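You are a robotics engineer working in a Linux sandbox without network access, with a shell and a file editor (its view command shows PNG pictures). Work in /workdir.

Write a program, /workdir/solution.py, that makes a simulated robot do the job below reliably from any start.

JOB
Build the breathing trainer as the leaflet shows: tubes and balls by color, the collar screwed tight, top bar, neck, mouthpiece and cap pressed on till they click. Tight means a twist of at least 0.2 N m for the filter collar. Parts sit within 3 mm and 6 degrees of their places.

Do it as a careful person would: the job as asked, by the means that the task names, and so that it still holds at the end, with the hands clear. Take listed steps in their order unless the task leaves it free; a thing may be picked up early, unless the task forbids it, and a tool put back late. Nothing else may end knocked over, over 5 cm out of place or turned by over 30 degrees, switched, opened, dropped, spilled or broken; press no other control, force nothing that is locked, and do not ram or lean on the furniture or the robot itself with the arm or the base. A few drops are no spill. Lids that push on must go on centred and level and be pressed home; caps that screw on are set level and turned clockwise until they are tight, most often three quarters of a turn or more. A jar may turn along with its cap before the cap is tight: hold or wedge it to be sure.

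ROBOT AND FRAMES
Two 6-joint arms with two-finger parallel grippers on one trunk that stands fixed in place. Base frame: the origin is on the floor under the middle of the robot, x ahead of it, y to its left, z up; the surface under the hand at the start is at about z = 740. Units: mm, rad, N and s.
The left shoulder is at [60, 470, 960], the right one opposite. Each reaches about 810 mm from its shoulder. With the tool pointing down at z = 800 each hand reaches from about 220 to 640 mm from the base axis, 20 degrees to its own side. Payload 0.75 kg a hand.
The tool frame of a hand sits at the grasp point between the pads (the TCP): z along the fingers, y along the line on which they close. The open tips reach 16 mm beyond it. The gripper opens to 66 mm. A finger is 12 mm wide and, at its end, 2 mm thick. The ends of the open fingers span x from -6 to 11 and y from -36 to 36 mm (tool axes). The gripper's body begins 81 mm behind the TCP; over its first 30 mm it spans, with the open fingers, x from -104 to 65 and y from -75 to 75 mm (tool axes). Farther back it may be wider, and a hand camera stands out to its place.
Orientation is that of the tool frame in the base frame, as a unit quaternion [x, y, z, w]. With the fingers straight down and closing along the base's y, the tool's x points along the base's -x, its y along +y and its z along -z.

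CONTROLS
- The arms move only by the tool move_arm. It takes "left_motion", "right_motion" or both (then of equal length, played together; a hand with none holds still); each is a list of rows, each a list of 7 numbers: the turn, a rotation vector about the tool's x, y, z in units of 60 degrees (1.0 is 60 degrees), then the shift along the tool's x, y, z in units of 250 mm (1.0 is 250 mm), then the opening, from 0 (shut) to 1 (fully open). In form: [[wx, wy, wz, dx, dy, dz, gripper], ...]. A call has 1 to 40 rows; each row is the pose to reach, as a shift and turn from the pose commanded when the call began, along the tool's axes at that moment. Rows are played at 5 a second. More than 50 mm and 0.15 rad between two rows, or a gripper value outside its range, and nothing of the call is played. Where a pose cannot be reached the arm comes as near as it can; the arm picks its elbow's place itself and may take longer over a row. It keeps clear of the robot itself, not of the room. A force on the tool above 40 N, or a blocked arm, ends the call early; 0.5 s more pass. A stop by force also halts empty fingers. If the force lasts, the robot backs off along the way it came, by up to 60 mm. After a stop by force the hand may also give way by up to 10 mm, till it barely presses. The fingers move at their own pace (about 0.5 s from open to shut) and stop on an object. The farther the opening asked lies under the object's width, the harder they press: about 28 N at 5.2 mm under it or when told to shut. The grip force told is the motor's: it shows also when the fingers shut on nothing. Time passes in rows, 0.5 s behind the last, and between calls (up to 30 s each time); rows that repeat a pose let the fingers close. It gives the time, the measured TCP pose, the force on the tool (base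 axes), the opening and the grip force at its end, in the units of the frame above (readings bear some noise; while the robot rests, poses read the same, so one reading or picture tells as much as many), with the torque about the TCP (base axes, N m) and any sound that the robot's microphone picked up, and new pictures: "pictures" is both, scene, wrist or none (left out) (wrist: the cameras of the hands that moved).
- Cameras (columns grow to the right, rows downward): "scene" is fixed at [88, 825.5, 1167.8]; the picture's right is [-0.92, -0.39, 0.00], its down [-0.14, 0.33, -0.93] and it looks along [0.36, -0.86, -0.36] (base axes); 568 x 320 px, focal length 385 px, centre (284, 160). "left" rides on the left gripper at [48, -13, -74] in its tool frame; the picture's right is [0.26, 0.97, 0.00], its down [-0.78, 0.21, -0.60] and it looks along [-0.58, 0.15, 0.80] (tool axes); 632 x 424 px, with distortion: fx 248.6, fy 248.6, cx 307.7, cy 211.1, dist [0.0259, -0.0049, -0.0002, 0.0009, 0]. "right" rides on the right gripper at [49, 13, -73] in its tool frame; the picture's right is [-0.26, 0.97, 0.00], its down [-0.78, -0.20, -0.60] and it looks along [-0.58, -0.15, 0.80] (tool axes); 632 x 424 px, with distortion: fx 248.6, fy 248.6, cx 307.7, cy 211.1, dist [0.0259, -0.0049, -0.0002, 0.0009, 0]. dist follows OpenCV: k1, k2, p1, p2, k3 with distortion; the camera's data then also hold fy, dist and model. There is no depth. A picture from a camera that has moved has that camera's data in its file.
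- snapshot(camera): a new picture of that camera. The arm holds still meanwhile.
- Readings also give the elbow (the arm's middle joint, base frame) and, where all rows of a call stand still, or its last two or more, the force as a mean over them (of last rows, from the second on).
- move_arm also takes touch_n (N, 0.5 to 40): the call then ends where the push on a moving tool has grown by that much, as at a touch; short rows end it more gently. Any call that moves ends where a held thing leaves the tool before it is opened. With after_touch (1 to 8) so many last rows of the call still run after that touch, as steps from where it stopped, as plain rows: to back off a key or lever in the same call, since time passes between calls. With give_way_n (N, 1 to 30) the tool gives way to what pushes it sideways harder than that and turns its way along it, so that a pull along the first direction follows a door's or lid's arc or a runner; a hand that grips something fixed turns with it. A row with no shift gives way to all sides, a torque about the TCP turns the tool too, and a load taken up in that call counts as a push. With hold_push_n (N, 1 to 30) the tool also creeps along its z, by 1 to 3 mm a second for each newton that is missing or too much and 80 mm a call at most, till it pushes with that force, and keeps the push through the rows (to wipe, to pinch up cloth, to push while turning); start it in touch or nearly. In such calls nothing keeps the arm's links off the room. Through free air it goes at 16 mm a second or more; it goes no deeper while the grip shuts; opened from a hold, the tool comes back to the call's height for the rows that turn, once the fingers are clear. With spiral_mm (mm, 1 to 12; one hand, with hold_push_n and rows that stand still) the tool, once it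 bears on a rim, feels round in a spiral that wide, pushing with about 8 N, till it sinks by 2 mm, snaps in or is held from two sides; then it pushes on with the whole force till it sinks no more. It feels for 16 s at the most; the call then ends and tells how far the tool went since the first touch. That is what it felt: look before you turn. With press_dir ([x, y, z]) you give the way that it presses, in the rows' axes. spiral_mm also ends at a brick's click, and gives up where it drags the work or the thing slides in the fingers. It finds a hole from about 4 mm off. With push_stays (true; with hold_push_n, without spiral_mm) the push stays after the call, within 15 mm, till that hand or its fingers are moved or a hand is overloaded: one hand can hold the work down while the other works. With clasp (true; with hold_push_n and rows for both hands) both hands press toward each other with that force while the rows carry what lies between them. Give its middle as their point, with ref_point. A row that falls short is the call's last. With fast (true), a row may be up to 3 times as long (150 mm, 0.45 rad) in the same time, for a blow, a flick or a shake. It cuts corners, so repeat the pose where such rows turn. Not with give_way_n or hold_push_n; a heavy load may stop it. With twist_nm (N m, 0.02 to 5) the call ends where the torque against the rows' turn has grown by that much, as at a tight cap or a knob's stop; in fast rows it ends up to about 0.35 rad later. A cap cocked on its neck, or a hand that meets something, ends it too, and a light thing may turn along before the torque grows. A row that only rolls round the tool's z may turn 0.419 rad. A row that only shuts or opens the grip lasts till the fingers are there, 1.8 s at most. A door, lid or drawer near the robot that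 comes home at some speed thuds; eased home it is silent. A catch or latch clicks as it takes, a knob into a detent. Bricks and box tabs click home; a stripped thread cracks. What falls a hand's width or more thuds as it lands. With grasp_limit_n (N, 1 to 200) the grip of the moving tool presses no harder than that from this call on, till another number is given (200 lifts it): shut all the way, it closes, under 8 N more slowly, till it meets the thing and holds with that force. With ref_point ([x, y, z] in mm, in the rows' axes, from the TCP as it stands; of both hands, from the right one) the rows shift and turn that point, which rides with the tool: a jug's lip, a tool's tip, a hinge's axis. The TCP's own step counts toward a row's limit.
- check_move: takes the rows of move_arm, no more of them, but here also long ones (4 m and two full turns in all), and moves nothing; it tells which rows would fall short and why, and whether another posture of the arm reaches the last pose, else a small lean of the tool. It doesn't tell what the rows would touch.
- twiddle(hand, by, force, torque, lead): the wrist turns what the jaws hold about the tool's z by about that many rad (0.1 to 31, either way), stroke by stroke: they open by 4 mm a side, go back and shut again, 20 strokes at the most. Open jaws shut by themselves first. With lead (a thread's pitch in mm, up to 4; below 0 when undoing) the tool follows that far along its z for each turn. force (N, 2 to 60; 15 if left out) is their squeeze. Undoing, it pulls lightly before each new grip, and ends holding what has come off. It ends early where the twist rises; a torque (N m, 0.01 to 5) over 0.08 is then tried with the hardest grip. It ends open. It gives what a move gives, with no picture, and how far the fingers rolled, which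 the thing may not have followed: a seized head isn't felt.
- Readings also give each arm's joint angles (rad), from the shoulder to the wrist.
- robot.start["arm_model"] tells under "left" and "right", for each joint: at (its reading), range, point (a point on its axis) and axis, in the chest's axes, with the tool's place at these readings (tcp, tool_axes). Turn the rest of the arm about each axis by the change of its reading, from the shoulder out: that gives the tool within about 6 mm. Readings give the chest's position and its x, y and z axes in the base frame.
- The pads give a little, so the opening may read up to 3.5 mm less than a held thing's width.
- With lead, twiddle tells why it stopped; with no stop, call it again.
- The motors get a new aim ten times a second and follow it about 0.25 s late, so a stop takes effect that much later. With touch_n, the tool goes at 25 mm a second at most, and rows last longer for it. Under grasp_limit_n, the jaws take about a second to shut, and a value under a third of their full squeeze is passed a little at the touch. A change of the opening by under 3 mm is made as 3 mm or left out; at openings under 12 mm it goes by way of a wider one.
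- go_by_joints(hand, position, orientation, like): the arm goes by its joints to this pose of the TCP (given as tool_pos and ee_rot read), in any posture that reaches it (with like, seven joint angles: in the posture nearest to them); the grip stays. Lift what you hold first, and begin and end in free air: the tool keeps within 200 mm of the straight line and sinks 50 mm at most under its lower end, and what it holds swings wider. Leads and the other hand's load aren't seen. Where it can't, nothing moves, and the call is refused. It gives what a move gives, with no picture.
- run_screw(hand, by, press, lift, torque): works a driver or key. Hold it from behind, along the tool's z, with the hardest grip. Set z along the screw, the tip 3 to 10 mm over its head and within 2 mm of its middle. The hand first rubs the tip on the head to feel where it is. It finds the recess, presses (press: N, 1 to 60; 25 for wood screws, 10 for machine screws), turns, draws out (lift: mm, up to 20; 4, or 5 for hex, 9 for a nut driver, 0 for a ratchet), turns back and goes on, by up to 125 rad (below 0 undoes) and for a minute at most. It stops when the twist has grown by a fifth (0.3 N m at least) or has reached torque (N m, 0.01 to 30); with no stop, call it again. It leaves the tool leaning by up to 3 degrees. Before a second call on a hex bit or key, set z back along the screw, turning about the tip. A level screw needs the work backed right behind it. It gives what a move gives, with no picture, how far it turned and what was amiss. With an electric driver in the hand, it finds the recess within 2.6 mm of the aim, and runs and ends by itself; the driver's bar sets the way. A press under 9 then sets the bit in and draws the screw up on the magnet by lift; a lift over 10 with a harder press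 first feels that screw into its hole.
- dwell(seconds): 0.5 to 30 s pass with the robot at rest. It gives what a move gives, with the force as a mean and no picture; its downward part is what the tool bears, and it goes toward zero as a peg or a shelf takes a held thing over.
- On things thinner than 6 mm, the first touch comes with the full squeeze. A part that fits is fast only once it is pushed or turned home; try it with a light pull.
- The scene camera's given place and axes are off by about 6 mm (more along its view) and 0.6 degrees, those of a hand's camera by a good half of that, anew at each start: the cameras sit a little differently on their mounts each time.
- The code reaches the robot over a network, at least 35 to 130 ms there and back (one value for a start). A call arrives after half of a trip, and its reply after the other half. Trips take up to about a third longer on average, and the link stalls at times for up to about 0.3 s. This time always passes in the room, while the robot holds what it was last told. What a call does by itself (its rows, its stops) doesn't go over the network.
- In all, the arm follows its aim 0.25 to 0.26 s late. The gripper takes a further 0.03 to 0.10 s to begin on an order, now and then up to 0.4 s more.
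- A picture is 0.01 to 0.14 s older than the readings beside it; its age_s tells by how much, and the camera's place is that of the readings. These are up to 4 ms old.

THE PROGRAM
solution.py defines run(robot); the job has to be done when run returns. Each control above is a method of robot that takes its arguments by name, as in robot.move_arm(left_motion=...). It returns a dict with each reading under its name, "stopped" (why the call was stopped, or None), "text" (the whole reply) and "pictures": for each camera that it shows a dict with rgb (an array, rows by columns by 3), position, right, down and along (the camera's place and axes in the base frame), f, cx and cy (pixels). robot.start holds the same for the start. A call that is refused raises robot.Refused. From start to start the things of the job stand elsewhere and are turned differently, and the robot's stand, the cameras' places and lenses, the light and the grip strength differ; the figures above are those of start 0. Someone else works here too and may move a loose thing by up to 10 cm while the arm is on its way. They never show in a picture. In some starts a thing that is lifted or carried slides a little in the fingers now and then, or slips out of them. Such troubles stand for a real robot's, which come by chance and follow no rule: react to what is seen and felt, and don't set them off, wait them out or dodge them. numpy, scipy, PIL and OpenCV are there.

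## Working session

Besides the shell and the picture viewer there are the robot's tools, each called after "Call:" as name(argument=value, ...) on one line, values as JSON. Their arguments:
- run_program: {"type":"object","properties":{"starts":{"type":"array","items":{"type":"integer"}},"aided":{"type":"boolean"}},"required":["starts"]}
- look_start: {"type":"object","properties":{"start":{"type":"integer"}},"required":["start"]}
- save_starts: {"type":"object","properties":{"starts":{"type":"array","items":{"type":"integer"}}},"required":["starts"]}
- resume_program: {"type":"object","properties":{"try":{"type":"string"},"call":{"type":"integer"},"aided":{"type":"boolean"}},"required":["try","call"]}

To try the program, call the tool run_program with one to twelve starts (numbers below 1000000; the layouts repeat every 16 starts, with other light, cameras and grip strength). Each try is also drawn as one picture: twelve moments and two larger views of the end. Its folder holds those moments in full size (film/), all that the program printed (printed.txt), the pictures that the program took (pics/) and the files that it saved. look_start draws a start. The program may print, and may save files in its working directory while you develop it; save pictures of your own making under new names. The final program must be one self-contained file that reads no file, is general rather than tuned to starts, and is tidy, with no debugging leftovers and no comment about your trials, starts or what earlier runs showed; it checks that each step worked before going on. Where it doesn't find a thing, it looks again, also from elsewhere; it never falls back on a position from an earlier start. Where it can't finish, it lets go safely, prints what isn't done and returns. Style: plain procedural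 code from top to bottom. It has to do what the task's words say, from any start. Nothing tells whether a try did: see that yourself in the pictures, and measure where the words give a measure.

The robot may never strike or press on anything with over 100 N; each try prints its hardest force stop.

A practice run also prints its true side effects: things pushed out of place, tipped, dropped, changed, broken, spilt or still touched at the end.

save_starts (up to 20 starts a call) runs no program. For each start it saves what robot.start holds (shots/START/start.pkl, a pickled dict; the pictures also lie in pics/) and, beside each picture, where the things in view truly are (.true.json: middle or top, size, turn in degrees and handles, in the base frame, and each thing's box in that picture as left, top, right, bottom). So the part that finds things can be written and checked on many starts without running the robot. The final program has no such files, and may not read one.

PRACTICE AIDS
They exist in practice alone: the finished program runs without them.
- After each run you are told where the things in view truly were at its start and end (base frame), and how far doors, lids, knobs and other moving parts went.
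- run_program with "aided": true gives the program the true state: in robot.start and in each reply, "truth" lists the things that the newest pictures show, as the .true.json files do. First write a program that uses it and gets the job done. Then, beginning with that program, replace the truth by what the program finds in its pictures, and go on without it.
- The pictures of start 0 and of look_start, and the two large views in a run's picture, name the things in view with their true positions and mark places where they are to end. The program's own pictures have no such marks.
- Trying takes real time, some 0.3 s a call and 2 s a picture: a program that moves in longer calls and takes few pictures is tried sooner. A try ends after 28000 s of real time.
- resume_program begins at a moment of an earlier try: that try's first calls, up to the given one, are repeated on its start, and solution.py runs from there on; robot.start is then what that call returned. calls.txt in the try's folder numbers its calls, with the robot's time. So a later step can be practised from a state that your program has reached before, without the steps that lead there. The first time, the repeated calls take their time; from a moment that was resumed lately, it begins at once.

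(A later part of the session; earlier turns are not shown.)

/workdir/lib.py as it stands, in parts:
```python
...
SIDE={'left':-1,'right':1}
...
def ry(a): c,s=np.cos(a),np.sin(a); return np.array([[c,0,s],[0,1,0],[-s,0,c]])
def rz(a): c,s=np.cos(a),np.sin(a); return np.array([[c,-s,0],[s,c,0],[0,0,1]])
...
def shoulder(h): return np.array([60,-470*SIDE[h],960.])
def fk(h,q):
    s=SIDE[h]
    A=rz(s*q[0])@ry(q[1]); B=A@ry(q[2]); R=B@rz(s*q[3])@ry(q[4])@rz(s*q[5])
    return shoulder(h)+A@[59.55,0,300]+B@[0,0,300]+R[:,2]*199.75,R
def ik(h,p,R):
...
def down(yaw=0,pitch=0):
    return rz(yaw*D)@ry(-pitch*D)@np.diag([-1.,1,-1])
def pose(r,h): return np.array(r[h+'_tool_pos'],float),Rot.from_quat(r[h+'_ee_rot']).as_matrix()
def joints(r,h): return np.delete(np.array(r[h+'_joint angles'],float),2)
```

View /workdir/v/a.png

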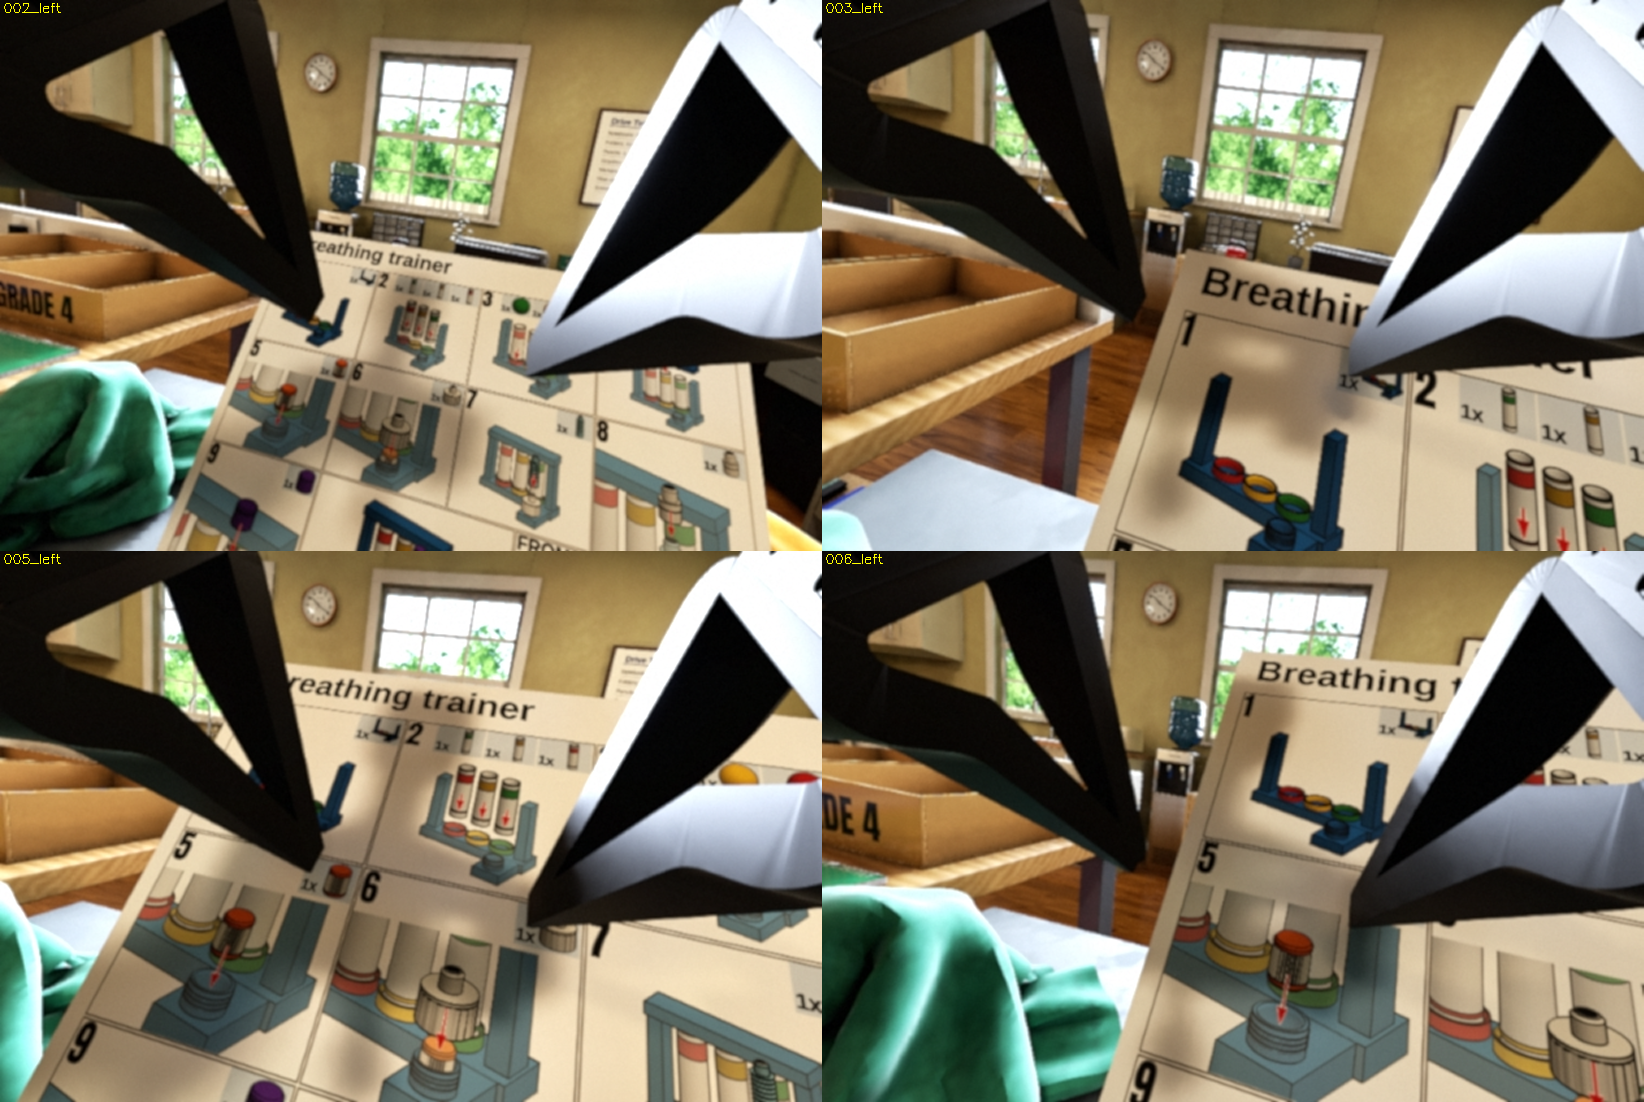

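View /workdir/v/b.png

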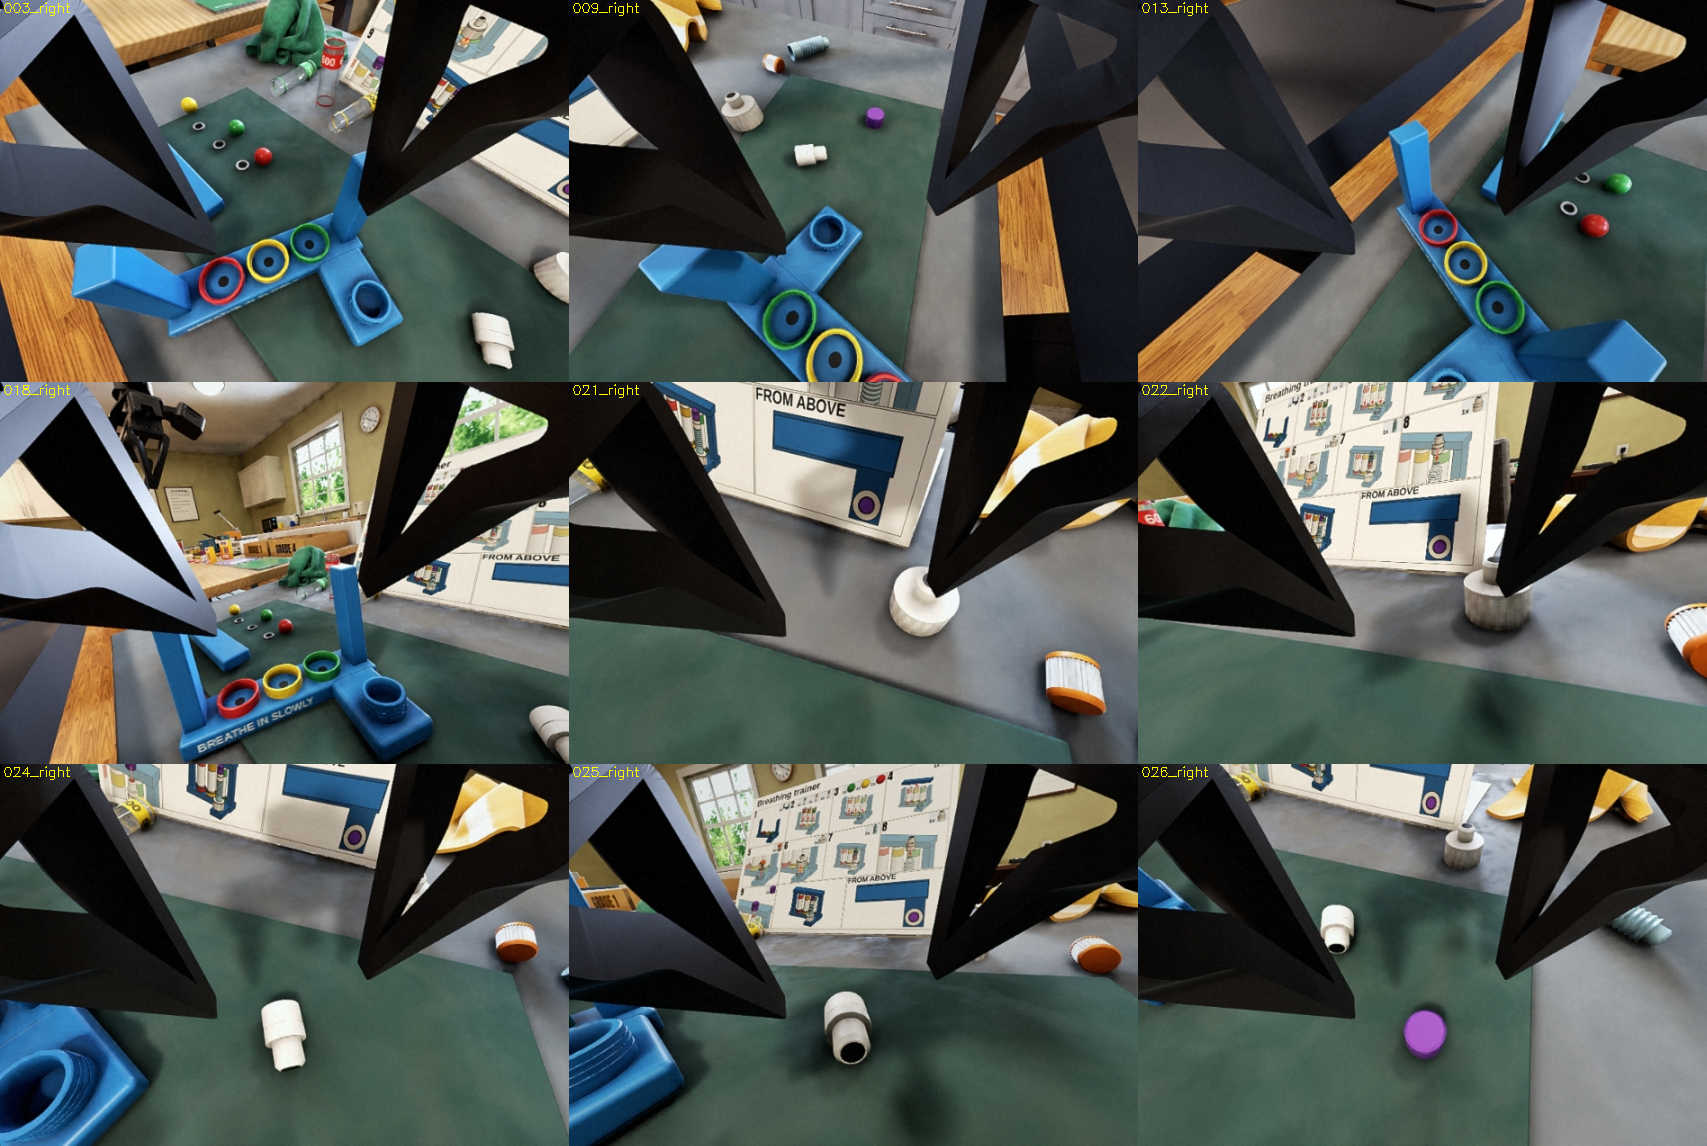

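View /workdir/v/c.png

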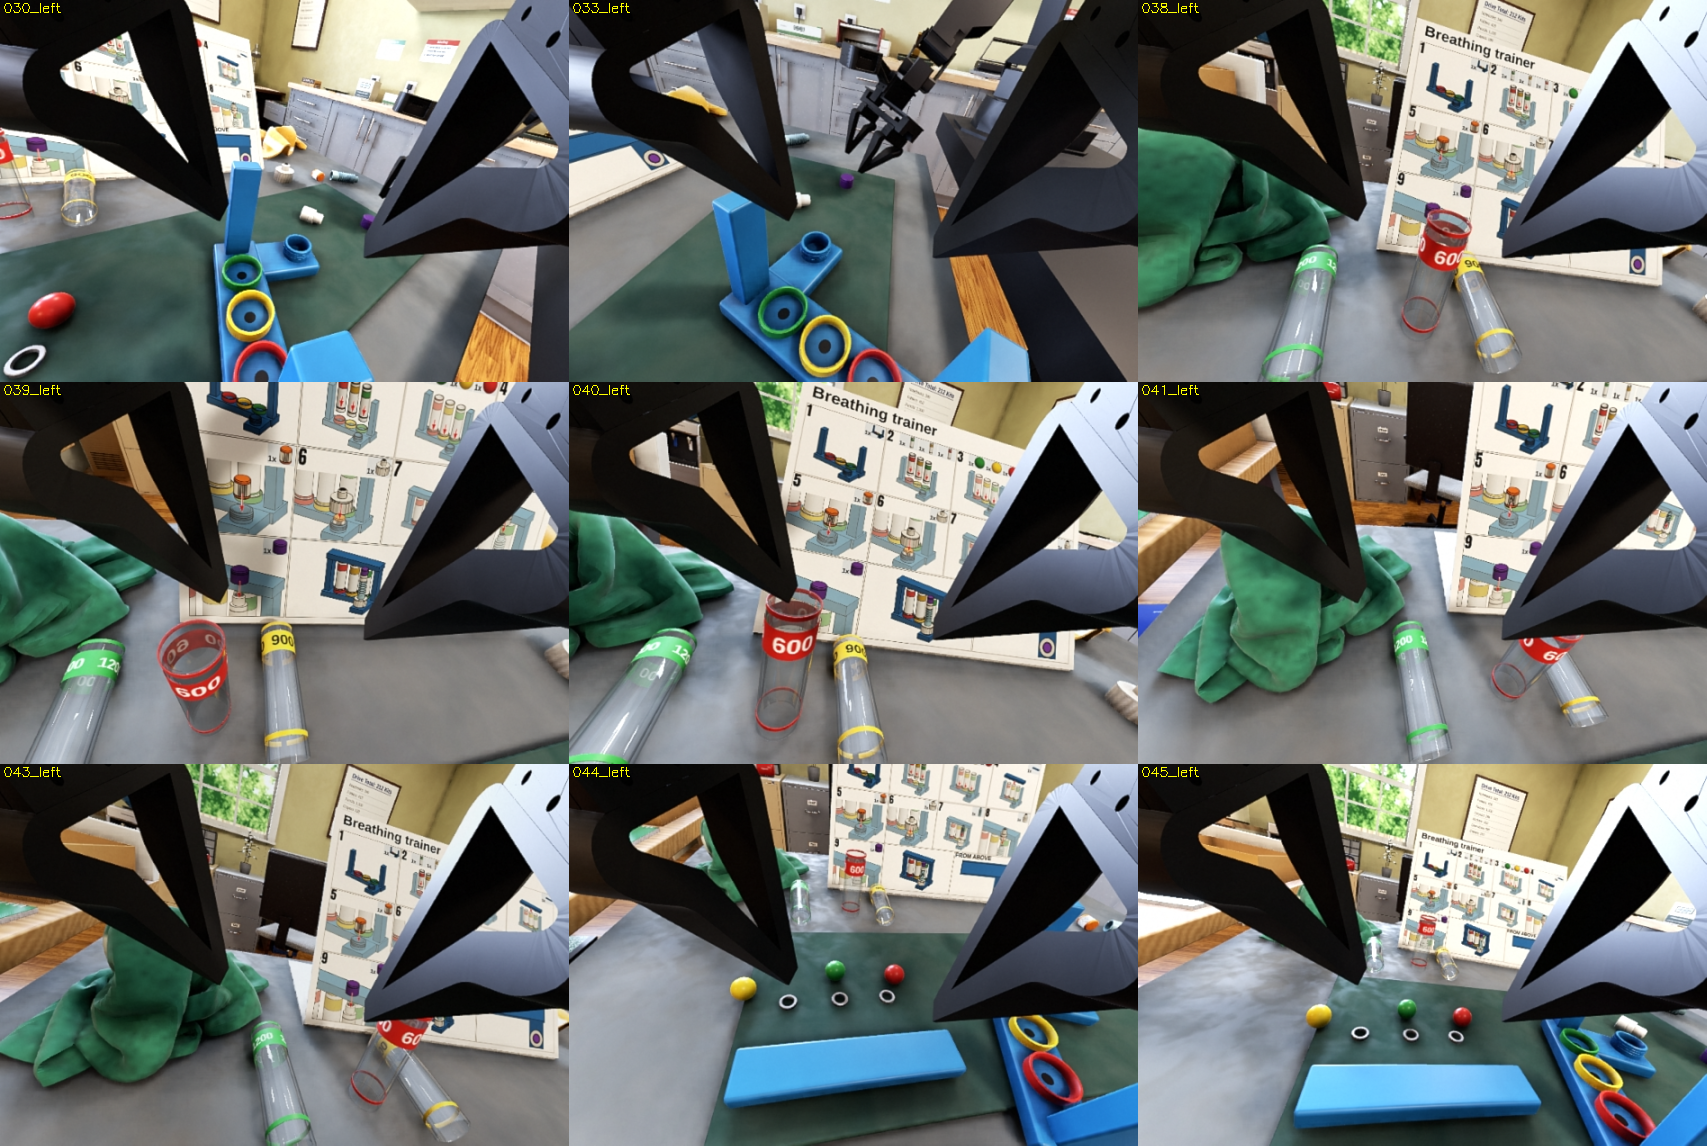

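```bash
cd /workdir && cat > body.py <<'EOF'
def run(robot):
    rng=np.random.default_rng(1); r=robot.start
    u={h:min(ik(h,*pose(r,h)),key=lambda a:np.abs(a-joints(r,h)).max()) for h in SIDE}
    log=[dict(u=dict(u),r={k:v for k,v in r.items() if k not in('pictures','truth')})]
    def play(goal,hold=2,tag=''):
        n=1
        for h in SIDE:
            n=max(n,int(np.abs(goal[h]-u[h]).max()/0.05)+1)
        a={}
        for h in SIDE:
            p0,R0=fk(h,u[h]); rows=[]
            for t in list(np.arange(1,n+1)/n)+[1]*hold:
                p,R=fk(h,u[h]+(goal[h]-u[h])*t); rows.append(list(Rot.from_matrix(R0.T@R).as_rotvec()/(np.pi/3))+list(R0.T@(p-p0)/250)+[1])
            a[h+'_motion']=rows
        r=robot.move_arm(**a); u.update(goal)
        log.append(dict(u=dict(u),tag=tag,r={k:v for k,v in r.items() if k not in('pictures','truth')}))
    for x,y,z,yaw,pit in((300,280,900,0,0),(400,140,920,40,0),(300,330,860,-20,-25),(480,200,930,30,30)):
        c={h:ik(h,np.array([x,-y*SIDE[h],z*1.]),down(yaw*SIDE[h],pit))[0] for h in SIDE}
        play(c,tag='far')
        for i in range(22):
            amp=(3,1.2,.6)[i%3]
            play({h:c[h]+rng.uniform(-1,1,6)*amp*D for h in SIDE},hold=(0,2)[i%2])
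        for i in range(3): play(dict(u),hold=12,tag='wait')
    pickle.dump(log,open('log.pkl','wb'))
    print(log[-1]['r']['text'])
EOF
cat lib.py body.py > solution.py
```

```text
(no output)
```

Call:
run_program(starts=[4,2], aided=true)

```text
start 4: the program ran to its end; ended at 156 s after 104 calls; force stops 0; side effects: none; picture: runs/007_start4/film.png
truly, at the start (base frame, mm): trainer base middle [337.0, 24.0, 807.0], turned -21.0 degrees; red banded tube middle [612.0, 203.0, 792.0], turned 159.0 degrees; red float ball middle [441.0, 171.0, 758.0], turned -49.0 degrees; yellow banded tube middle [622.0, 146.0, 755.0], turned 86.0 degrees; yellow float ball middle [428.0, 339.0, 758.0], turned -134.0 degrees; green banded tube middle [619.0, 290.0, 755.0], turned -87.0 degrees; green float ball middle [450.0, 243.0, 758.0], turned 167.0 degrees; pleated filter middle [575.0, -284.0, 751.0], turned -100.0 degrees; top bar middle [340.0, 235.0, 757.0], turned -90.0 degrees; filter collar middle [557.0, -161.0, 763.0], turned -8.0 degrees; ribbed neck middle [541.0, -352.0, 752.0], turned 142.0 degrees; mouthpiece middle [444.0, -124.0, 758.0], turned -62.0 degrees; dust cap middle [387.0, -214.0, 755.0], turned -43.0 degrees; trainer board middle [420.0, 30.0, 745.0], turned -90.0 degrees
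truly, at the end (base frame, mm): trainer base middle [337.0, 24.0, 807.0], turned -21.0 degrees; red banded tube middle [612.0, 203.0, 792.0], turned 159.0 degrees; red float ball middle [441.0, 171.0, 758.0], turned -49.0 degrees; yellow banded tube middle [622.0, 146.0, 755.0], turned 86.0 degrees; yellow float ball middle [428.0, 339.0, 758.0], turned -134.0 degrees; green banded tube middle [619.0, 290.0, 755.0], turned -87.0 degrees; green float ball middle [450.0, 243.0, 758.0], turned 167.0 degrees; pleated filter middle [575.0, -284.0, 751.0], turned -100.0 degrees; top bar middle [340.0, 235.0, 757.0], turned -90.0 degrees; filter collar middle [557.0, -161.0, 763.0], turned -8.0 degrees; ribbed neck middle [541.0, -352.0, 752.0], turned 142.0 degrees; mouthpiece middle [444.0, -124.0, 758.0], turned -62.0 degrees; dust cap middle [387.0, -214.0, 755.0], turned -43.0 degrees; trainer board middle [420.0, 30.0, 745.0], turned -90.0 degrees; green school t-shirt middle [728.0, 394.0, 772.0], its own corners (two of the hem, then the upper outer ends) [[649.0, 390.0, 741.0], [721.0, 398.0, 741.0], [777.0, 296.0, 741.0], [673.0, 471.0, 741.0]], the middle of its top edge [812.0, 371.0, 745.0], 20% lying open; trainer leaflet middle [775.0, 21.0, 873.0], turned -96.0 degrees
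time_s: 156.0
left_tool_pos: [459.9, 192.0, 910.3]
left_ee_rot: [0.281, 0.931, -0.059, 0.227]
left_force: [-0.3, 1.0, 0.5]
left_mean force: [-0.2, 0.45, 1.57]
left_ft_torque: [0.01, 0.04, 0.01]
left_opening: 65.9
left_finger_force: 0.0
left_joint angles: [0.621, 0.26, 0.0, 1.822, -0.058, 0.59, 0.073]
left_elbow: [169.1, 392.0, 1235.0]
right_tool_pos: [456.8, -196.6, 895.4]
right_ee_rot: [-0.257, 0.944, 0.056, 0.198]
right_force: [-1.3, -0.6, 2.1]
right_mean force: [-0.57, -0.59, 1.38]
right_ft_torque: [0.06, -0.08, 0.0]
right_opening: 65.9
right_finger_force: 0.0
right_joint angles: [0.616, 0.291, 0.0, 1.812, -0.049, 0.628, 0.115]
right_elbow: [176.9, -386.9, 1229.8]
left joints allow a turn about the tool's z of: [3.142, -2.967]
right joints allow a turn about the tool's z of: [2.967, -3.142]
chest position: [-0.2, -0.0, 959.9]
chest axes: [[1.0, 0.0, 0.0], [0.0, 1.0, 0.0], [0.0, 0.0, 1.0]]

start 2: the program ran to its end; ended at 150 s after 104 calls; force stops 0; side effects: none; picture: runs/007_start2/film.png
truly, at the start (base frame, mm): trainer base middle [363.0, -49.0, 808.0], turned -17.0 degrees; red banded tube middle [492.0, 190.0, 798.0], turned 145.0 degrees; red float ball middle [398.0, 146.0, 758.0], turned 155.0 degrees; yellow banded tube middle [472.0, 106.0, 798.0], turned 171.0 degrees; yellow float ball middle [439.0, 363.0, 752.0], turned -103.0 degrees; green banded tube middle [445.0, 245.0, 798.0], turned -90.0 degrees; green float ball middle [365.0, 190.0, 760.0], turned -90.0 degrees; pleated filter middle [355.0, -410.0, 753.0], turned -64.0 degrees; top bar middle [290.0, 185.0, 757.0], turned -90.0 degrees; filter collar middle [494.0, -204.0, 765.0], turned 12.0 degrees; ribbed neck middle [378.0, -327.0, 758.0], turned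 55.0 degrees; mouthpiece middle [387.0, -197.0, 758.0], turned -42.0 degrees; dust cap middle [286.0, -239.0, 755.0], turned 22.0 degrees; trainer board middle [370.0, -20.0, 745.0], turned -90.0 degrees; trainer leaflet middle [698.0, -28.0, 873.0], turned -87.0 degrees
truly, at the end (base frame, mm): trainer base middle [363.0, -49.0, 808.0], turned -17.0 degrees; red banded tube middle [492.0, 190.0, 798.0], turned 145.0 degrees; red float ball middle [398.0, 146.0, 758.0], turned 155.0 degrees; yellow banded tube middle [472.0, 106.0, 798.0], turned 171.0 degrees; yellow float ball middle [439.0, 363.0, 752.0], turned -103.0 degrees; green banded tube middle [445.0, 245.0, 798.0], turned -90.0 degrees; green float ball middle [365.0, 190.0, 760.0], turned -90.0 degrees; pleated filter middle [355.0, -410.0, 753.0], turned -64.0 degrees; top bar middle [290.0, 185.0, 757.0], turned -90.0 degrees; filter collar middle [494.0, -204.0, 765.0], turned 12.0 degrees; ribbed neck middle [378.0, -327.0, 758.0], turned 55.0 degrees; mouthpiece middle [387.0, -197.0, 758.0], turned -42.0 degrees; dust cap middle [286.0, -239.0, 755.0], turned 22.0 degrees; trainer board middle [370.0, -20.0, 745.0], turned -90.0 degrees; trainer leaflet middle [698.0, -28.0, 873.0], turned -87.0 degrees; green school t-shirt middle [678.0, 344.0, 772.0], its own corners (two of the hem, then the upper outer ends) [[599.0, 340.0, 741.0], [671.0, 348.0, 741.0], [727.0, 246.0, 741.0], [623.0, 421.0, 741.0]], the middle of its top edge [762.0, 321.0, 745.0], 20% lying open
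time_s: 150.2
left_tool_pos: [458.6, 190.2, 908.6]
left_ee_rot: [0.28, 0.93, -0.062, 0.229]
left_force: [0.6, 0.3, 0.5]
left_mean force: [0.55, -0.43, 1.23]
left_ft_torque: [0.05, 0.11, 0.01]
left_opening: 66.0
left_finger_force: 0.1
left_joint angles: [0.625, 0.26, 0.0, 1.829, -0.054, 0.576, 0.077]
left_elbow: [169.1, 391.1, 1235.0]
right_tool_pos: [456.5, -198.6, 896.1]
right_ee_rot: [-0.26, 0.943, 0.056, 0.199]
right_force: [-1.0, -0.6, 0.7]
right_mean force: [-0.59, -0.44, 1.12]
right_ft_torque: [0.05, -0.07, -0.01]
right_opening: 66.0
right_finger_force: 0.0
right_joint angles: [0.613, 0.284, 0.0, 1.819, -0.047, 0.625, 0.106]
right_elbow: [176.0, -388.9, 1231.0]
left joints allow a turn about the tool's z of: [3.142, -2.967]
right joints allow a turn about the tool's z of: [2.967, -3.142]
chest position: [-0.2, 0.1, 959.9]
chest axes: [[1.0, 0.0, 0.0], [0.0, 1.0, 0.0], [0.0, 0.0, 1.0]]
```

```bash
cd /workdir && cat > ida.py <<'EOF'
from lib import *
import sys
from err2b import *
np.set_printoptions(precision=2)
L=pickle.load(open(f'runs/007_start{sys.argv[1]}/log.pkl','rb')); h=sys.argv[2]
qp=None
for i,e in enumerate(L[:int(sys.argv[3])]):
    r=e['r']; q=min(ik(h,*pose(r,h)),key=lambda a:np.abs(a-joints(r,h)).max())
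    W=np.r_[r[h+'_force'],r[h+'_ft_torque']]; J=jacobian(h,q); J[:3]/=1000
    if qp is not None: print('%5.1f'%r['time_s'],'dq',(q-qp)/D,'lag',(e['u'][h]-q)/D,'tau',J.T@W,e.get('tag'))
    qp=q
EOF
cat > err2b.py <<'EOF'
from lib import *
def jointframes(h,q):
    s=SIDE[h]; S=shoulder(h)
    A0=rz(s*q[0]); A=A0@ry(q[1]); B=A@ry(q[2]); C=B@rz(s*q[3]); R=C@ry(q[4])@rz(s*q[5])
    E=S+A@[59.55,0,300]; W=E+B@[0,0,300]
    return np.array([S,S,E,W,W,W]),np.array([s*A0[:,2],A[:,1],B[:,1],s*B[:,2],C[:,1],s*R[:,2]]),R
def grav(h,q):
    P,A,R=jointframes(h,q); t=np.zeros(6)
    for j0,m,c in((1,.8,(P[1]*.3+P[2]*.7)),(2,.75,(P[2]*.4+P[3]*.6)),(5,.9,P[3]+R@[0,0,90])):
        for j in range(j0+1): t[j]+=np.cross((c-P[j])/1000,[0,0,-9.81*m])@A[j]
    return t
def jacobian(h,q):
    P,A,R=jointframes(h,q); p=fk(h,q)[0]
    return np.vstack([np.cross(A,p-P).T,A.T])
EOF
python ida.py 4 right 54
```

```text
  4.4 dq [-12.33 -10.72  47.37   0.22 -37.11 -12.34] lag [-0.11 -0.53  0.3  -0.23 -0.2   0.24] tau [ 0.11 -0.17 -1.77 -0.03 -0.93 -0.04] far
  5.2 dq [ 1.5  -0.77  0.49 -2.37  0.89  0.12] lag [ 0.36 -0.3   0.11 -0.69  0.43  0.35] tau [-0.1   0.16 -1.67 -0.06 -1.28 -0.01] 
  6.5 dq [-2.37  0.01  0.25  2.01 -1.06  0.91] lag [ 0.05 -0.34  0.17 -0.4  -0.06  0.36] tau [ 0.43 -0.01 -1.19  0.13 -0.61 -0.04] 
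  7.5 dq [ 0.61 -0.06  0.05  0.7  -0.17 -0.22] lag [ 0.17 -0.18 -0.33 -0.24  0.28 -0.07] tau [-0.22  0.49 -0.34 -0.22 -0.51 -0.04] 
  8.9 dq [ 0.63 -0.76  1.39 -0.27 -0.01  0.89] lag [ 0.08 -0.4   0.17 -0.25  0.22  0.06] tau [-0.4   0.18 -1.71 -0.14 -1.21  0.04] 
  9.9 dq [-0.75 -0.02 -0.54  0.35  0.76 -0.93] lag [-0.47  0.06 -0.47  0.21  0.29 -0.59] tau [-0.07  0.49  1.21 -0.12  0.35 -0.02] 
 11.2 dq [-0.16  0.95 -0.73  0.26 -0.67 -0.99] lag [ 0.09  0.28 -0.23 -0.35 -0.36  0.45] tau [ 0.1   0.28  1.62 -0.07  1.03 -0.06] 
 12.2 dq [ 2.2   1.79  0.08 -1.8   1.38 -1.18] lag [ 0.2   0.63  0.29 -0.63  0.3  -0.08] tau [-0.23 -0.76 -0.74 -0.06 -0.19  0.03] 
 13.6 dq [-1.36 -2.11 -0.53  0.03 -1.77  1.14] lag [ 0.06 -0.34 -0.4  -0.32 -0.12  0.32] tau [ 0.26  0.74  0.57  0.05  0.1  -0.03] 
 14.5 dq [ 0.01  0.06 -0.06  0.55  0.21  0.17] lag [ 0.03  0.53  0.28  0.13  0.29 -0.03] tau [ 0.05 -0.62 -0.8  -0.05 -0.31 -0.02] 
 15.9 dq [ 0.55 -1.32 -0.37  0.19  0.98  0.1 ] lag [ 0.22 -0.53 -0.47 -0.35  0.25 -0.03] tau [-0.11  1.14  0.7  -0.07 -0.31 -0.02] 
 16.7 dq [-1.76  0.52  0.09 -0.08 -1.28  0.11] lag [-0.14  0.47 -0.34 -0.24  0.09  0.3 ] tau [0.39 0.54 1.42 0.25 0.74 0.02] 
 18.0 dq [ 1.03  0.61 -0.04  0.13 -0.23 -0.06] lag [-0.    0.57 -0.28  0.06  0.42 -0.26] tau [-0.15  0.01  0.52 -0.17  0.34 -0.04] 
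 18.9 dq [ 2.42  0.07 -0.71  2.36 -1.22  1.14] lag [ 0.13 -0.09 -0.29 -0.2  -0.27  0.44] tau [ 0.05  0.78  1.44 -0.11  0.68 -0.04] 
 20.4 dq [-2.25  0.48  0.68 -2.07  1.39  0.02] lag [-0.1   0.49  0.31 -0.66  0.34  0.08] tau [ 0.14 -0.48 -0.45  0.16 -0.18  0.04] 
 21.2 dq [-0.43 -0.01  0.    0.09  0.83 -1.28] lag [-0.12  0.03 -0.32 -0.3   0.33  0.04] tau [ 0.09  0.6   1.03 -0.03  0.32 -0.02] 
 22.6 dq [ 3.01 -0.75  1.83  0.23  1.45  1.05] lag [ 0.01 -0.65  0.52  0.11  0.15  0.03] tau [-0.08 -0.17 -1.89 -0.12 -1.28 -0.05] 
 23.8 dq [-3.83 -0.06 -0.93 -0.38 -1.15 -0.64] lag [-0.05  0.17 -0.5  -0.41  0.17  0.14] tau [0.11 0.38 0.85 0.12 0.49 0.04] 
 25.1 dq [ 0.    0.6   0.12  0.41 -0.84  0.01] lag [ 0.33  0.79 -0.72 -0.22  0.34  0.02] tau [ 0.2   0.03  0.95  0.05  0.73 -0.03] 
 26.1 dq [-1.18  0.13 -2.27  0.88 -1.09 -2.56] lag [-0.06  0.17 -0.63 -0.13  0.05  0.25] tau [ 0.36  0.64  1.25  0.1   0.63 -0.02] 
 27.5 dq [ 3.22  0.35  1.8  -0.43  2.1   1.74] lag [-0.11  0.47  0.13 -0.17  0.35 -0.44] tau [-0.11 -0.34  0.12  0.    0.12  0.03] 
 28.4 dq [-1.26 -0.16  0.   -0.47 -0.69  0.25] lag [-0.2  -0.57  0.   -0.35  0.12 -0.11] tau [-0.13  0.15 -1.48  0.02 -0.9   0.03] 
 29.6 dq [-1.49 -0.15 -0.24  1.81 -1.   -2.25] lag [-0.16 -0.45 -0.27 -0.03 -0.11 -0.17] tau [-0.01  0.91  1.42 -0.08  0.56 -0.04] 
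 32.8 dq [ 0.04 -0.07 -0.07  0.03 -0.02  0.03] lag [-0.2  -0.38 -0.19 -0.06 -0.09 -0.2 ] tau [-0.03  0.62  0.41 -0.09  0.02 -0.02] wait
 36.1 dq [-0.06 -0.01 -0.1   0.11  0.04 -0.12] lag [-0.14 -0.37 -0.09 -0.17 -0.13 -0.08] tau [ 0.31  0.47  0.53  0.13  0.16 -0.02] wait
 39.3 dq [-0.06 -0.02 -0.06  0.03 -0.08  0.04] lag [-0.08 -0.35 -0.03 -0.2  -0.06 -0.12] tau [-0.01  0.07 -0.24 -0.03 -0.11  0.  ] wait
 43.5 dq [  7.12  27.18 -43.31  -2.08  17.59 -31.6 ] lag [ 0.28  0.32 -0.27 -0.42 -0.12  0.13] tau [ 0.27  0.31  1.9   0.15  1.32 -0.02] far
 44.5 dq [-1.81  0.11 -1.1   1.65 -0.26 -2.14] lag [-0.12 -0.46 -0.14  0.17 -0.35 -0.24] tau [0.22 0.69 0.75 0.01 0.35 0.  ] 
 45.9 dq [ 2.21  0.1   0.05 -1.1   0.6   3.13] lag [ 0.19  0.39 -0.35 -0.23  0.23  0.13] tau [-0.22  0.22  1.85 -0.03  1.22 -0.  ] 
 46.8 dq [-0.    0.33  0.14 -0.2  -0.63 -1.19] lag [ 0.05  0.32  0.45 -0.47 -0.35 -0.08] tau [ 0.28 -1.28 -0.91  0.2   0.02  0.03] 
 48.2 dq [ 2.51  0.08  2.32 -3.21 -0.58  0.63] lag [ 0.16 -0.55  0.33 -0.22  0.06  0.06] tau [-0.22  0.25 -1.24 -0.07 -1.1  -0.01] 
 49.2 dq [-3.73 -0.28 -2.    1.59  1.76 -1.56] lag [ 0.05 -1.09 -0.38 -0.02  0.14  0.06] tau [-0.25  1.64  0.33 -0.16 -0.57  0.  ] 
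 50.5 dq [ 0.73 -0.11 -0.01  0.42 -0.67  1.6 ] lag [ 0.09  0.19  0.69  0.14 -0.61  0.05] tau [-0.16 -0.85 -0.95 -0.18 -0.22 -0.05] 
 51.5 dq [-1.62 -0.18  0.01  0.77 -0.16 -0.12] lag [ 0.16 -1.27  0.27 -0.21 -0.31  0.02] tau [ 0.27  0.03 -2.11  0.15 -1.55 -0.01] 
 52.9 dq [ 0.94 -0.22  0.12  0.13 -0.2  -1.16] lag [ 0.26  0.46 -0.11 -0.17  0.01 -0.17] tau [-0.03  0.16  0.64 -0.09  0.45  0.03] 
 53.8 dq [ 0.49  0.22 -0.07 -0.13  0.14  1.03] lag [ 0.15  0.2   0.18 -0.18 -0.27  0.12] tau [-0.03 -0.36  0.63  0.06  0.59  0.03] 
 55.0 dq [ 1.6   1.91 -0.36  2.45  1.74  2.61] lag [ 0.1   0.36 -0.24 -0.12  0.01  0.18] tau [ 0.39  0.61  2.18  0.02  1.28 -0.05] 
 56.2 dq [-1.02 -0.08  0.08 -1.35 -1.76 -3.06] lag [-0.09 -1.23  0.26 -0.27 -0.34 -0.11] tau [ 0.    0.28 -1.44  0.08 -1.12  0.01] 
 57.4 dq [-0.04 -0.76  0.58 -1.31 -0.4   0.19] lag [ 0.18 -1.07  0.21 -0.47  0.07  0.22] tau [ 0.44 -0.08 -2.43  0.26 -1.72  0.03] 
 58.5 dq [-2.41 -1.24  2.42  1.16  2.32 -2.37] lag [-0.03 -1.3   0.48  0.06  0.17 -0.16] tau [ 0.08  0.1  -2.58 -0.01 -2.12  0.  ] 
 59.9 dq [ 1.69  0.03 -2.32 -1.85 -2.43  2.45] lag [ 0.16  0.14 -0.07 -0.27 -0.15 -0.1 ] tau [-0.37  0.02  0.55 -0.08  0.51  0.04] 
 60.7 dq [ 0.09  0.2  -0.59  0.52  0.67 -0.31] lag [ 0.17  0.08  0.    0.1  -0.19 -0.04] tau [-0.3   1.03  2.57 -0.16  1.4  -0.  ] 
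 62.0 dq [-1.3   2.51 -1.73  1.38 -0.59 -0.35] lag [-0.06  0.18  0.12  0.19 -0.82 -0.08] tau [ 0.18  0.54  2.17 -0.    1.56 -0.01] 
 63.0 dq [ 1.36 -0.02  1.2  -0.64  1.08  1.29] lag [ 0.07 -1.17  0.41 -0.2   0.34  0.09] tau [-0.32  0.2  -2.11 -0.05 -1.84  0.03] 
 64.2 dq [ 0.81 -0.39  0.68 -0.95 -0.39 -0.58] lag [ 0.23 -1.41  0.78 -0.24 -0.53 -0.01] tau [ 0.07  0.05 -2.36  0.08 -1.72  0.02] 
 65.3 dq [-3.29 -2.62 -0.71  0.64 -0.95  1.86] lag [ 0.17 -1.29 -0.13 -0.2  -0.26  0.47] tau [ 0.08  1.8   0.98 -0.03 -0.12 -0.  ] 
 66.7 dq [ 3.65  0.89  0.23 -1.2  -0.24 -1.23] lag [ 0.1   0.26  0.58 -0.33  0.01  0.01] tau [-0.16 -0.88 -0.6   0.04 -0.13  0.06] 
 67.7 dq [-0.78  0.02  0.65  0.81  0.74 -0.54] lag [ 0.02 -0.39  0.37 -0.22  0.3  -0.01] tau [-0.54 -0.29 -1.36 -0.26 -1.02  0.01] 
 68.9 dq [-2.09 -0.01  0.27 -0.03  0.25 -0.12] lag [ 0.09 -0.63  0.05 -0.35  0.41  0.06] tau [-0.05  0.17 -0.86  0.03 -0.85  0.04] 
 72.1 dq [ 0.03 -0.02  0.01 -0.11  0.05 -0.04] lag [ 0.06 -0.61  0.05 -0.24  0.35  0.1 ] tau [ 0.2   0.36 -0.77  0.1  -0.87 -0.01] wait
 75.4 dq [-0.   -0.07  0.07 -0.   -0.   -0.  ] lag [ 0.06 -0.54 -0.02 -0.24  0.35  0.1 ] tau [-0.2   0.08 -0.93 -0.07 -0.83 -0.01] wait
 78.6 dq [-0.   -0.04  0.02  0.    0.01 -0.  ] lag [ 0.06 -0.51 -0.05 -0.24  0.34  0.11] tau [-0.18  0.11 -0.75 -0.08 -0.7  -0.01] wait
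 82.7 dq [-22.44 -14.45  40.63  17.3   -5.56  25.86] lag [-0.29 -0.64  0.32 -0.47 -0.13  0.28] tau [ 0.09  0.41 -1.42  0.18 -1.03 -0.05] far
```

```bash
cd /workdir && cat > ida.py <<'EOF'
from lib import *
import sys
from err2b import *
np.set_printoptions(precision=2)
L=pickle.load(open(f'runs/007_start{sys.argv[1]}/log.pkl','rb')); h=sys.argv[2]
qp=None
for i,e in enumerate(L[:int(sys.argv[3])]):
    r=e['r']; q=joints(r,h); q2=min(ik(h,*pose(r,h)),key=lambda a:np.abs(a-joints(r,h)).max())
    if qp is not None: print('%5.1f'%r['time_s'],'dq',(q-qp)/D,'lag',(e['u'][h]-q)/D,'ik-q',(q2-q)/D,pose(r,h)[0]-fk(h,q)[0])
    qp=q
EOF
python ida.py 4 right 30
```

```text
  4.4 dq [-12.43 -10.71  47.38   0.17 -37.13 -12.38] lag [-0.02 -0.51  0.28 -0.29 -0.14  0.27] ik-q [ 0.09  0.01 -0.02 -0.06  0.07  0.03] [-0.32  0.17 -0.  ]
  5.2 dq [ 1.6  -0.69  0.4  -2.41  1.03  0.11] lag [ 0.34 -0.37  0.18 -0.71  0.35  0.38] ik-q [-0.02 -0.07  0.07 -0.02 -0.08  0.03] [ 0.03 -0.16  0.05]
  6.5 dq [-2.41  0.    0.34  2.01 -1.09  0.86] lag [ 0.07 -0.4   0.14 -0.41 -0.12  0.45] ik-q [ 0.02 -0.05 -0.03 -0.01 -0.05  0.09] [0.3  0.29 0.4 ]
  7.5 dq [ 0.63 -0.11  0.    0.63 -0.23 -0.06] lag [ 0.17 -0.17 -0.31 -0.18  0.28 -0.15] ik-q [-0.    0.    0.02  0.06  0.01 -0.08] [-0.23  0.03 -0.11]
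  8.9 dq [ 0.57 -0.69  1.38  0.    0.    0.69] lag [ 0.14 -0.46  0.2  -0.46  0.21  0.18] ik-q [ 0.06 -0.07  0.03 -0.21 -0.    0.12] [ 0.09 -0.34  0.19]
  9.9 dq [-0.8   0.   -0.57  0.29  0.92 -1.09] lag [-0.36 -0.03 -0.41  0.06  0.14 -0.32] ik-q [ 0.11 -0.09  0.06 -0.15 -0.15  0.28] [0.08 0.24 0.15]
 11.2 dq [ 0.    0.86 -0.74  0.11 -0.8  -0.63] lag [ 0.04  0.28 -0.15 -0.36 -0.38  0.36] ik-q [-0.05  0.01  0.08 -0.01 -0.03 -0.09] [-0.12 -0.47 -0.36]
 12.2 dq [ 2.23  1.83  0.11 -1.83  1.38 -1.26] lag [ 0.11  0.6   0.33 -0.61  0.27 -0.09] ik-q [-0.09 -0.04  0.04  0.02 -0.03 -0.01] [ 0.16 -0.39  0.03]
 13.6 dq [-1.43 -2.12 -0.57  0.11 -1.66  1.09] lag [ 0.04 -0.37 -0.31 -0.38 -0.25  0.36] ik-q [-0.02 -0.03  0.09 -0.06 -0.13  0.05] [ 0.12 -0.27 -0.21]
 14.5 dq [0.   0.   0.   0.52 0.06 0.17] lag [0.02 0.56 0.31 0.1  0.32 0.02] ik-q [-0.01  0.03  0.03 -0.03  0.03  0.05] [-0.17 -0.31 -0.3 ]
 15.9 dq [ 0.63 -1.32 -0.34  0.17  1.03  0.  ] lag [ 0.14 -0.51 -0.46 -0.36  0.22  0.12] ik-q [-0.09  0.02  0.01 -0.01 -0.03  0.15] [ 0.34 -0.38 -0.15]
 16.7 dq [-1.95  0.63  0.    0.   -1.2   0.11] lag [-0.04  0.38 -0.23 -0.33 -0.01  0.45] ik-q [ 0.1  -0.09  0.1  -0.09 -0.1   0.15] [-0.32  0.08  0.03]
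 18.0 dq [ 1.15  0.57  0.    0.11 -0.23 -0.11] lag [-0.02  0.52 -0.22 -0.01  0.32 -0.06] ik-q [-0.02 -0.05  0.06 -0.08 -0.1   0.2 ] [ 0.22 -0.23  0.01]
 18.9 dq [ 2.41  0.   -0.57  2.41 -1.38  1.2 ] lag [ 0.13 -0.07 -0.37 -0.32 -0.21  0.58] ik-q [-0.    0.02 -0.08 -0.13  0.06  0.14] [ 0.45 -0.1   0.24]
 20.4 dq [-2.23  0.52  0.57 -2.23  1.49  0.11] lag [-0.12  0.47  0.34 -0.63  0.3   0.12] ik-q [-0.02 -0.02  0.02  0.03 -0.04  0.04] [0.03 0.02 0.01]
 21.2 dq [-0.52  0.    0.    0.11  0.8  -1.2 ] lag [-0.05  0.01 -0.29 -0.29  0.31  0.01] ik-q [ 0.07 -0.03  0.03  0.01 -0.02 -0.03] [-0.31  0.26  0.03]
 22.6 dq [ 3.04 -0.8   1.83  0.29  1.38  0.92] lag [ 0.05 -0.62  0.55  0.06  0.21  0.13] ik-q [ 0.04  0.02  0.03 -0.05  0.05  0.1 ] [-0.32 -0.21 -0.22]
 23.8 dq [-3.84 -0.11 -0.8  -0.4  -1.15 -0.63] lag [ 0.    0.25 -0.6  -0.44  0.22  0.23] ik-q [ 0.05  0.08 -0.1  -0.03  0.05  0.09] [0.18 0.38 0.03]
 25.1 dq [ 0.11  0.74  0.    0.4  -0.74  0.11] lag [ 0.27  0.73 -0.7  -0.24  0.3  -0.  ] ik-q [-0.06 -0.06  0.02 -0.02 -0.04 -0.02] [ 0.32 -0.24  0.25]
 26.1 dq [-1.2   0.06 -2.18  0.92 -1.09 -2.58] lag [-0.09  0.18 -0.71 -0.19  0.01  0.25] ik-q [-0.03  0.01 -0.08 -0.06 -0.04  0.  ] [0.72 0.08 0.31]
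 27.5 dq [ 3.09  0.4   1.66 -0.4   2.12  1.49] lag [-0.02  0.43  0.18 -0.26  0.29 -0.19] ik-q [ 0.09 -0.04  0.06 -0.09 -0.06  0.25] [-0.21  0.11 -0.04]
 28.4 dq [-1.2  -0.17  0.   -0.52 -0.69  0.4 ] lag [-0.16 -0.6   0.06 -0.39  0.05 -0.01] ik-q [ 0.04 -0.03  0.06 -0.05 -0.07  0.1 ] [-0.11  0.02 -0.09]
 29.6 dq [-1.49 -0.23 -0.17  1.83 -1.03 -2.23] lag [-0.12 -0.4  -0.28 -0.1  -0.15 -0.08] ik-q [ 0.04  0.05 -0.01 -0.07 -0.04  0.09] [ 0.11  0.12 -0.21]
 32.8 dq [ 0.    0.   -0.11  0.11  0.    0.  ] lag [-0.12 -0.4  -0.16 -0.21 -0.15 -0.08] ik-q [ 0.09 -0.02  0.03 -0.16 -0.06  0.12] [ 0.03  0.02 -0.04]
 36.1 dq [ 0.    0.   -0.11  0.   -0.11  0.  ] lag [-0.12 -0.4  -0.05 -0.21 -0.03 -0.08] ik-q [ 0.03 -0.03  0.04 -0.05  0.1  -0.  ] [-0.48 -0.34 -0.06]
 39.3 dq [0. 0. 0. 0. 0. 0.] lag [-0.12 -0.4  -0.05 -0.21 -0.03 -0.08] ik-q [-0.04 -0.05 -0.02 -0.02  0.02  0.04] [ 0.22 -0.14  0.34]
 43.5 dq [  7.1   27.22 -43.49  -2.12  17.7  -31.46] lag [ 0.26  0.24 -0.11 -0.4  -0.21  0.02] ik-q [-0.02 -0.08  0.16  0.02 -0.09 -0.11] [-0.24 -0.37 -0.14]
 44.5 dq [-1.89  0.   -0.92  1.72 -0.4  -2.35] lag [-0.06 -0.44 -0.16  0.13 -0.3  -0.14] ik-q [ 0.06  0.02 -0.01 -0.05  0.05  0.1 ] [-0.35  0.19 -0.13]
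 45.9 dq [ 2.29  0.23 -0.06 -1.15  0.74  3.21] lag [ 0.17  0.29 -0.26 -0.24  0.13  0.16] ik-q [-0.01 -0.1   0.09 -0.   -0.09  0.02] [ 0.06 -0.12  0.42]
```

```bash
cd /workdir && cat > idb.py <<'EOF'
from lib import *
from err2b import *
np.set_printoptions(precision=2)
for s in(4,2):
  L=pickle.load(open(f'runs/007_start{s}/log.pkl','rb'))
  for h in SIDE:
    Q=np.array([joints(e['r'],h) for e in L])/D; U=np.array([e['u'][h] for e in L])/D
    for c in range(4):
        i=np.arange(1+26*c,24+26*c); dq=Q[i]-Q[i-1]; lag=U[i]-Q[i]; cen=[];band=[];res=[]
        for j in range(6):
            k=np.abs(dq[:,j])>.3; A=np.c_[np.ones(k.sum()),np.sign(dq[k,j])]; x=np.linalg.lstsq(A,lag[k,j],rcond=None)[0]
            cen.append(x[0]);band.append(x[1]);res.append(np.std(lag[k,j]-A@x))
        print(s,h[0],c,'cen',np.array(cen),'band',np.array(band),'res',np.array(res),'g',grav(h,Q[i[0]]*D)[1:5])
EOF
python idb.py
```

```text
4 l 0 cen [ 0.15  0.05 -0.07 -0.31 -0.08  0.35] band [0.19 0.52 0.4  0.14 0.23 0.14] res [0.1  0.11 0.1  0.1  0.15 0.2 ] g [ 4.56  3.34 -0.   -0.  ]
4 l 1 cen [-0.02 -0.54  0.11 -0.15 -0.17  0.17] band [0.05 0.82 0.49 0.15 0.18 0.18] res [0.08 0.04 0.15 0.14 0.16 0.17] g [ 7.82  3.81 -0.   -0.  ]
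4 l 2 cen [-0.04 -0.25  0.07 -0.48 -0.05  0.49] band [0.15 0.53 0.42 0.17 0.24 0.17] res [0.08 0.18 0.15 0.12 0.1  0.15] g [ 5.25  2.67 -0.16 -0.3 ]
4 l 3 cen [ 0.07 -0.33 -0.01 -0.67 -0.2   0.54] band [0.13 0.71 0.42 0.24 0.21 0.14] res [0.12 0.05 0.11 0.29 0.18 0.32] g [6.74 3.95 0.02 0.39]
4 r 0 cen [ 0.02  0.   -0.08 -0.35  0.1   0.15] band [0.1  0.48 0.35 0.16 0.16 0.07] res [0.11 0.12 0.15 0.15 0.15 0.23] g [ 4.55  3.34 -0.   -0.01]
4 r 1 cen [ 0.08 -0.49  0.15 -0.14 -0.17  0.07] band [0.06 0.73 0.31 0.14 0.23 0.09] res [0.09 0.1  0.15 0.12 0.22 0.13] g [ 7.82  3.82 -0.01 -0.  ]
4 r 2 cen [-0.03 -0.1   0.01 -0.56 -0.04  0.35] band [0.14 0.57 0.34 0.2  0.15 0.09] res [0.11 0.11 0.1  0.1  0.13 0.15] g [ 5.25  2.66 -0.16 -0.3 ]
4 r 3 cen [ 0.08 -0.38  0.01 -0.55 -0.12  0.3 ] band [0.11 0.65 0.39 0.07 0.18 0.1 ] res [0.08 0.1  0.15 0.25 0.2  0.27] g [6.77 3.95 0.02 0.39]
2 l 0 cen [ 0.17 -0.11 -0.04 -0.67  0.08  0.54] band [0.2  0.49 0.36 0.15 0.25 0.05] res [0.1  0.15 0.15 0.09 0.11 0.19] g [ 4.55  3.34 -0.01 -0.01]
2 l 1 cen [ 0.04 -0.29 -0.13 -0.43  0.05  0.19] band [0.09 0.76 0.31 0.13 0.06 0.18] res [0.12 0.1  0.24 0.14 0.17 0.17] g [ 7.81  3.82 -0.01  0.  ]
2 l 2 cen [-0.09 -0.31 -0.01 -0.82  0.02  0.7 ] band [0.15 0.51 0.35 0.15 0.16 0.11] res [0.13 0.15 0.14 0.14 0.14 0.18] g [ 5.25  2.67 -0.16 -0.3 ]
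2 l 3 cen [ 0.11 -0.3  -0.12 -1.12 -0.09  0.82] band [0.1  0.66 0.36 0.09 0.15 0.18] res [0.11 0.11 0.16 0.37 0.14 0.31] g [6.74 3.94 0.02 0.39]
2 r 0 cen [ 0.06  0.02  0.08 -0.2  -0.1   0.21] band [0.13 0.53 0.36 0.2  0.16 0.13] res [0.13 0.13 0.11 0.12 0.18 0.21] g [ 4.53  3.34 -0.   -0.01]
2 r 1 cen [ 0.02 -0.54  0.2   0.05 -0.13  0.07] band [0.09 0.77 0.38 0.13 0.2  0.22] res [0.08 0.1  0.22 0.14 0.21 0.17] g [ 7.81  3.82 -0.    0.  ]
2 r 2 cen [ 0.06 -0.03  0.19 -0.34 -0.28  0.41] band [0.18 0.6  0.39 0.21 0.18 0.21] res [0.11 0.14 0.15 0.09 0.16 0.16] g [ 5.24  2.67 -0.16 -0.3 ]
2 r 3 cen [ 0.07 -0.36  0.15 -0.41 -0.35  0.36] band [0.14 0.82 0.43 0.04 0.27 0.18] res [0.11 0.12 0.17 0.22 0.17 0.23] g [6.76 3.95 0.02 0.39]
```

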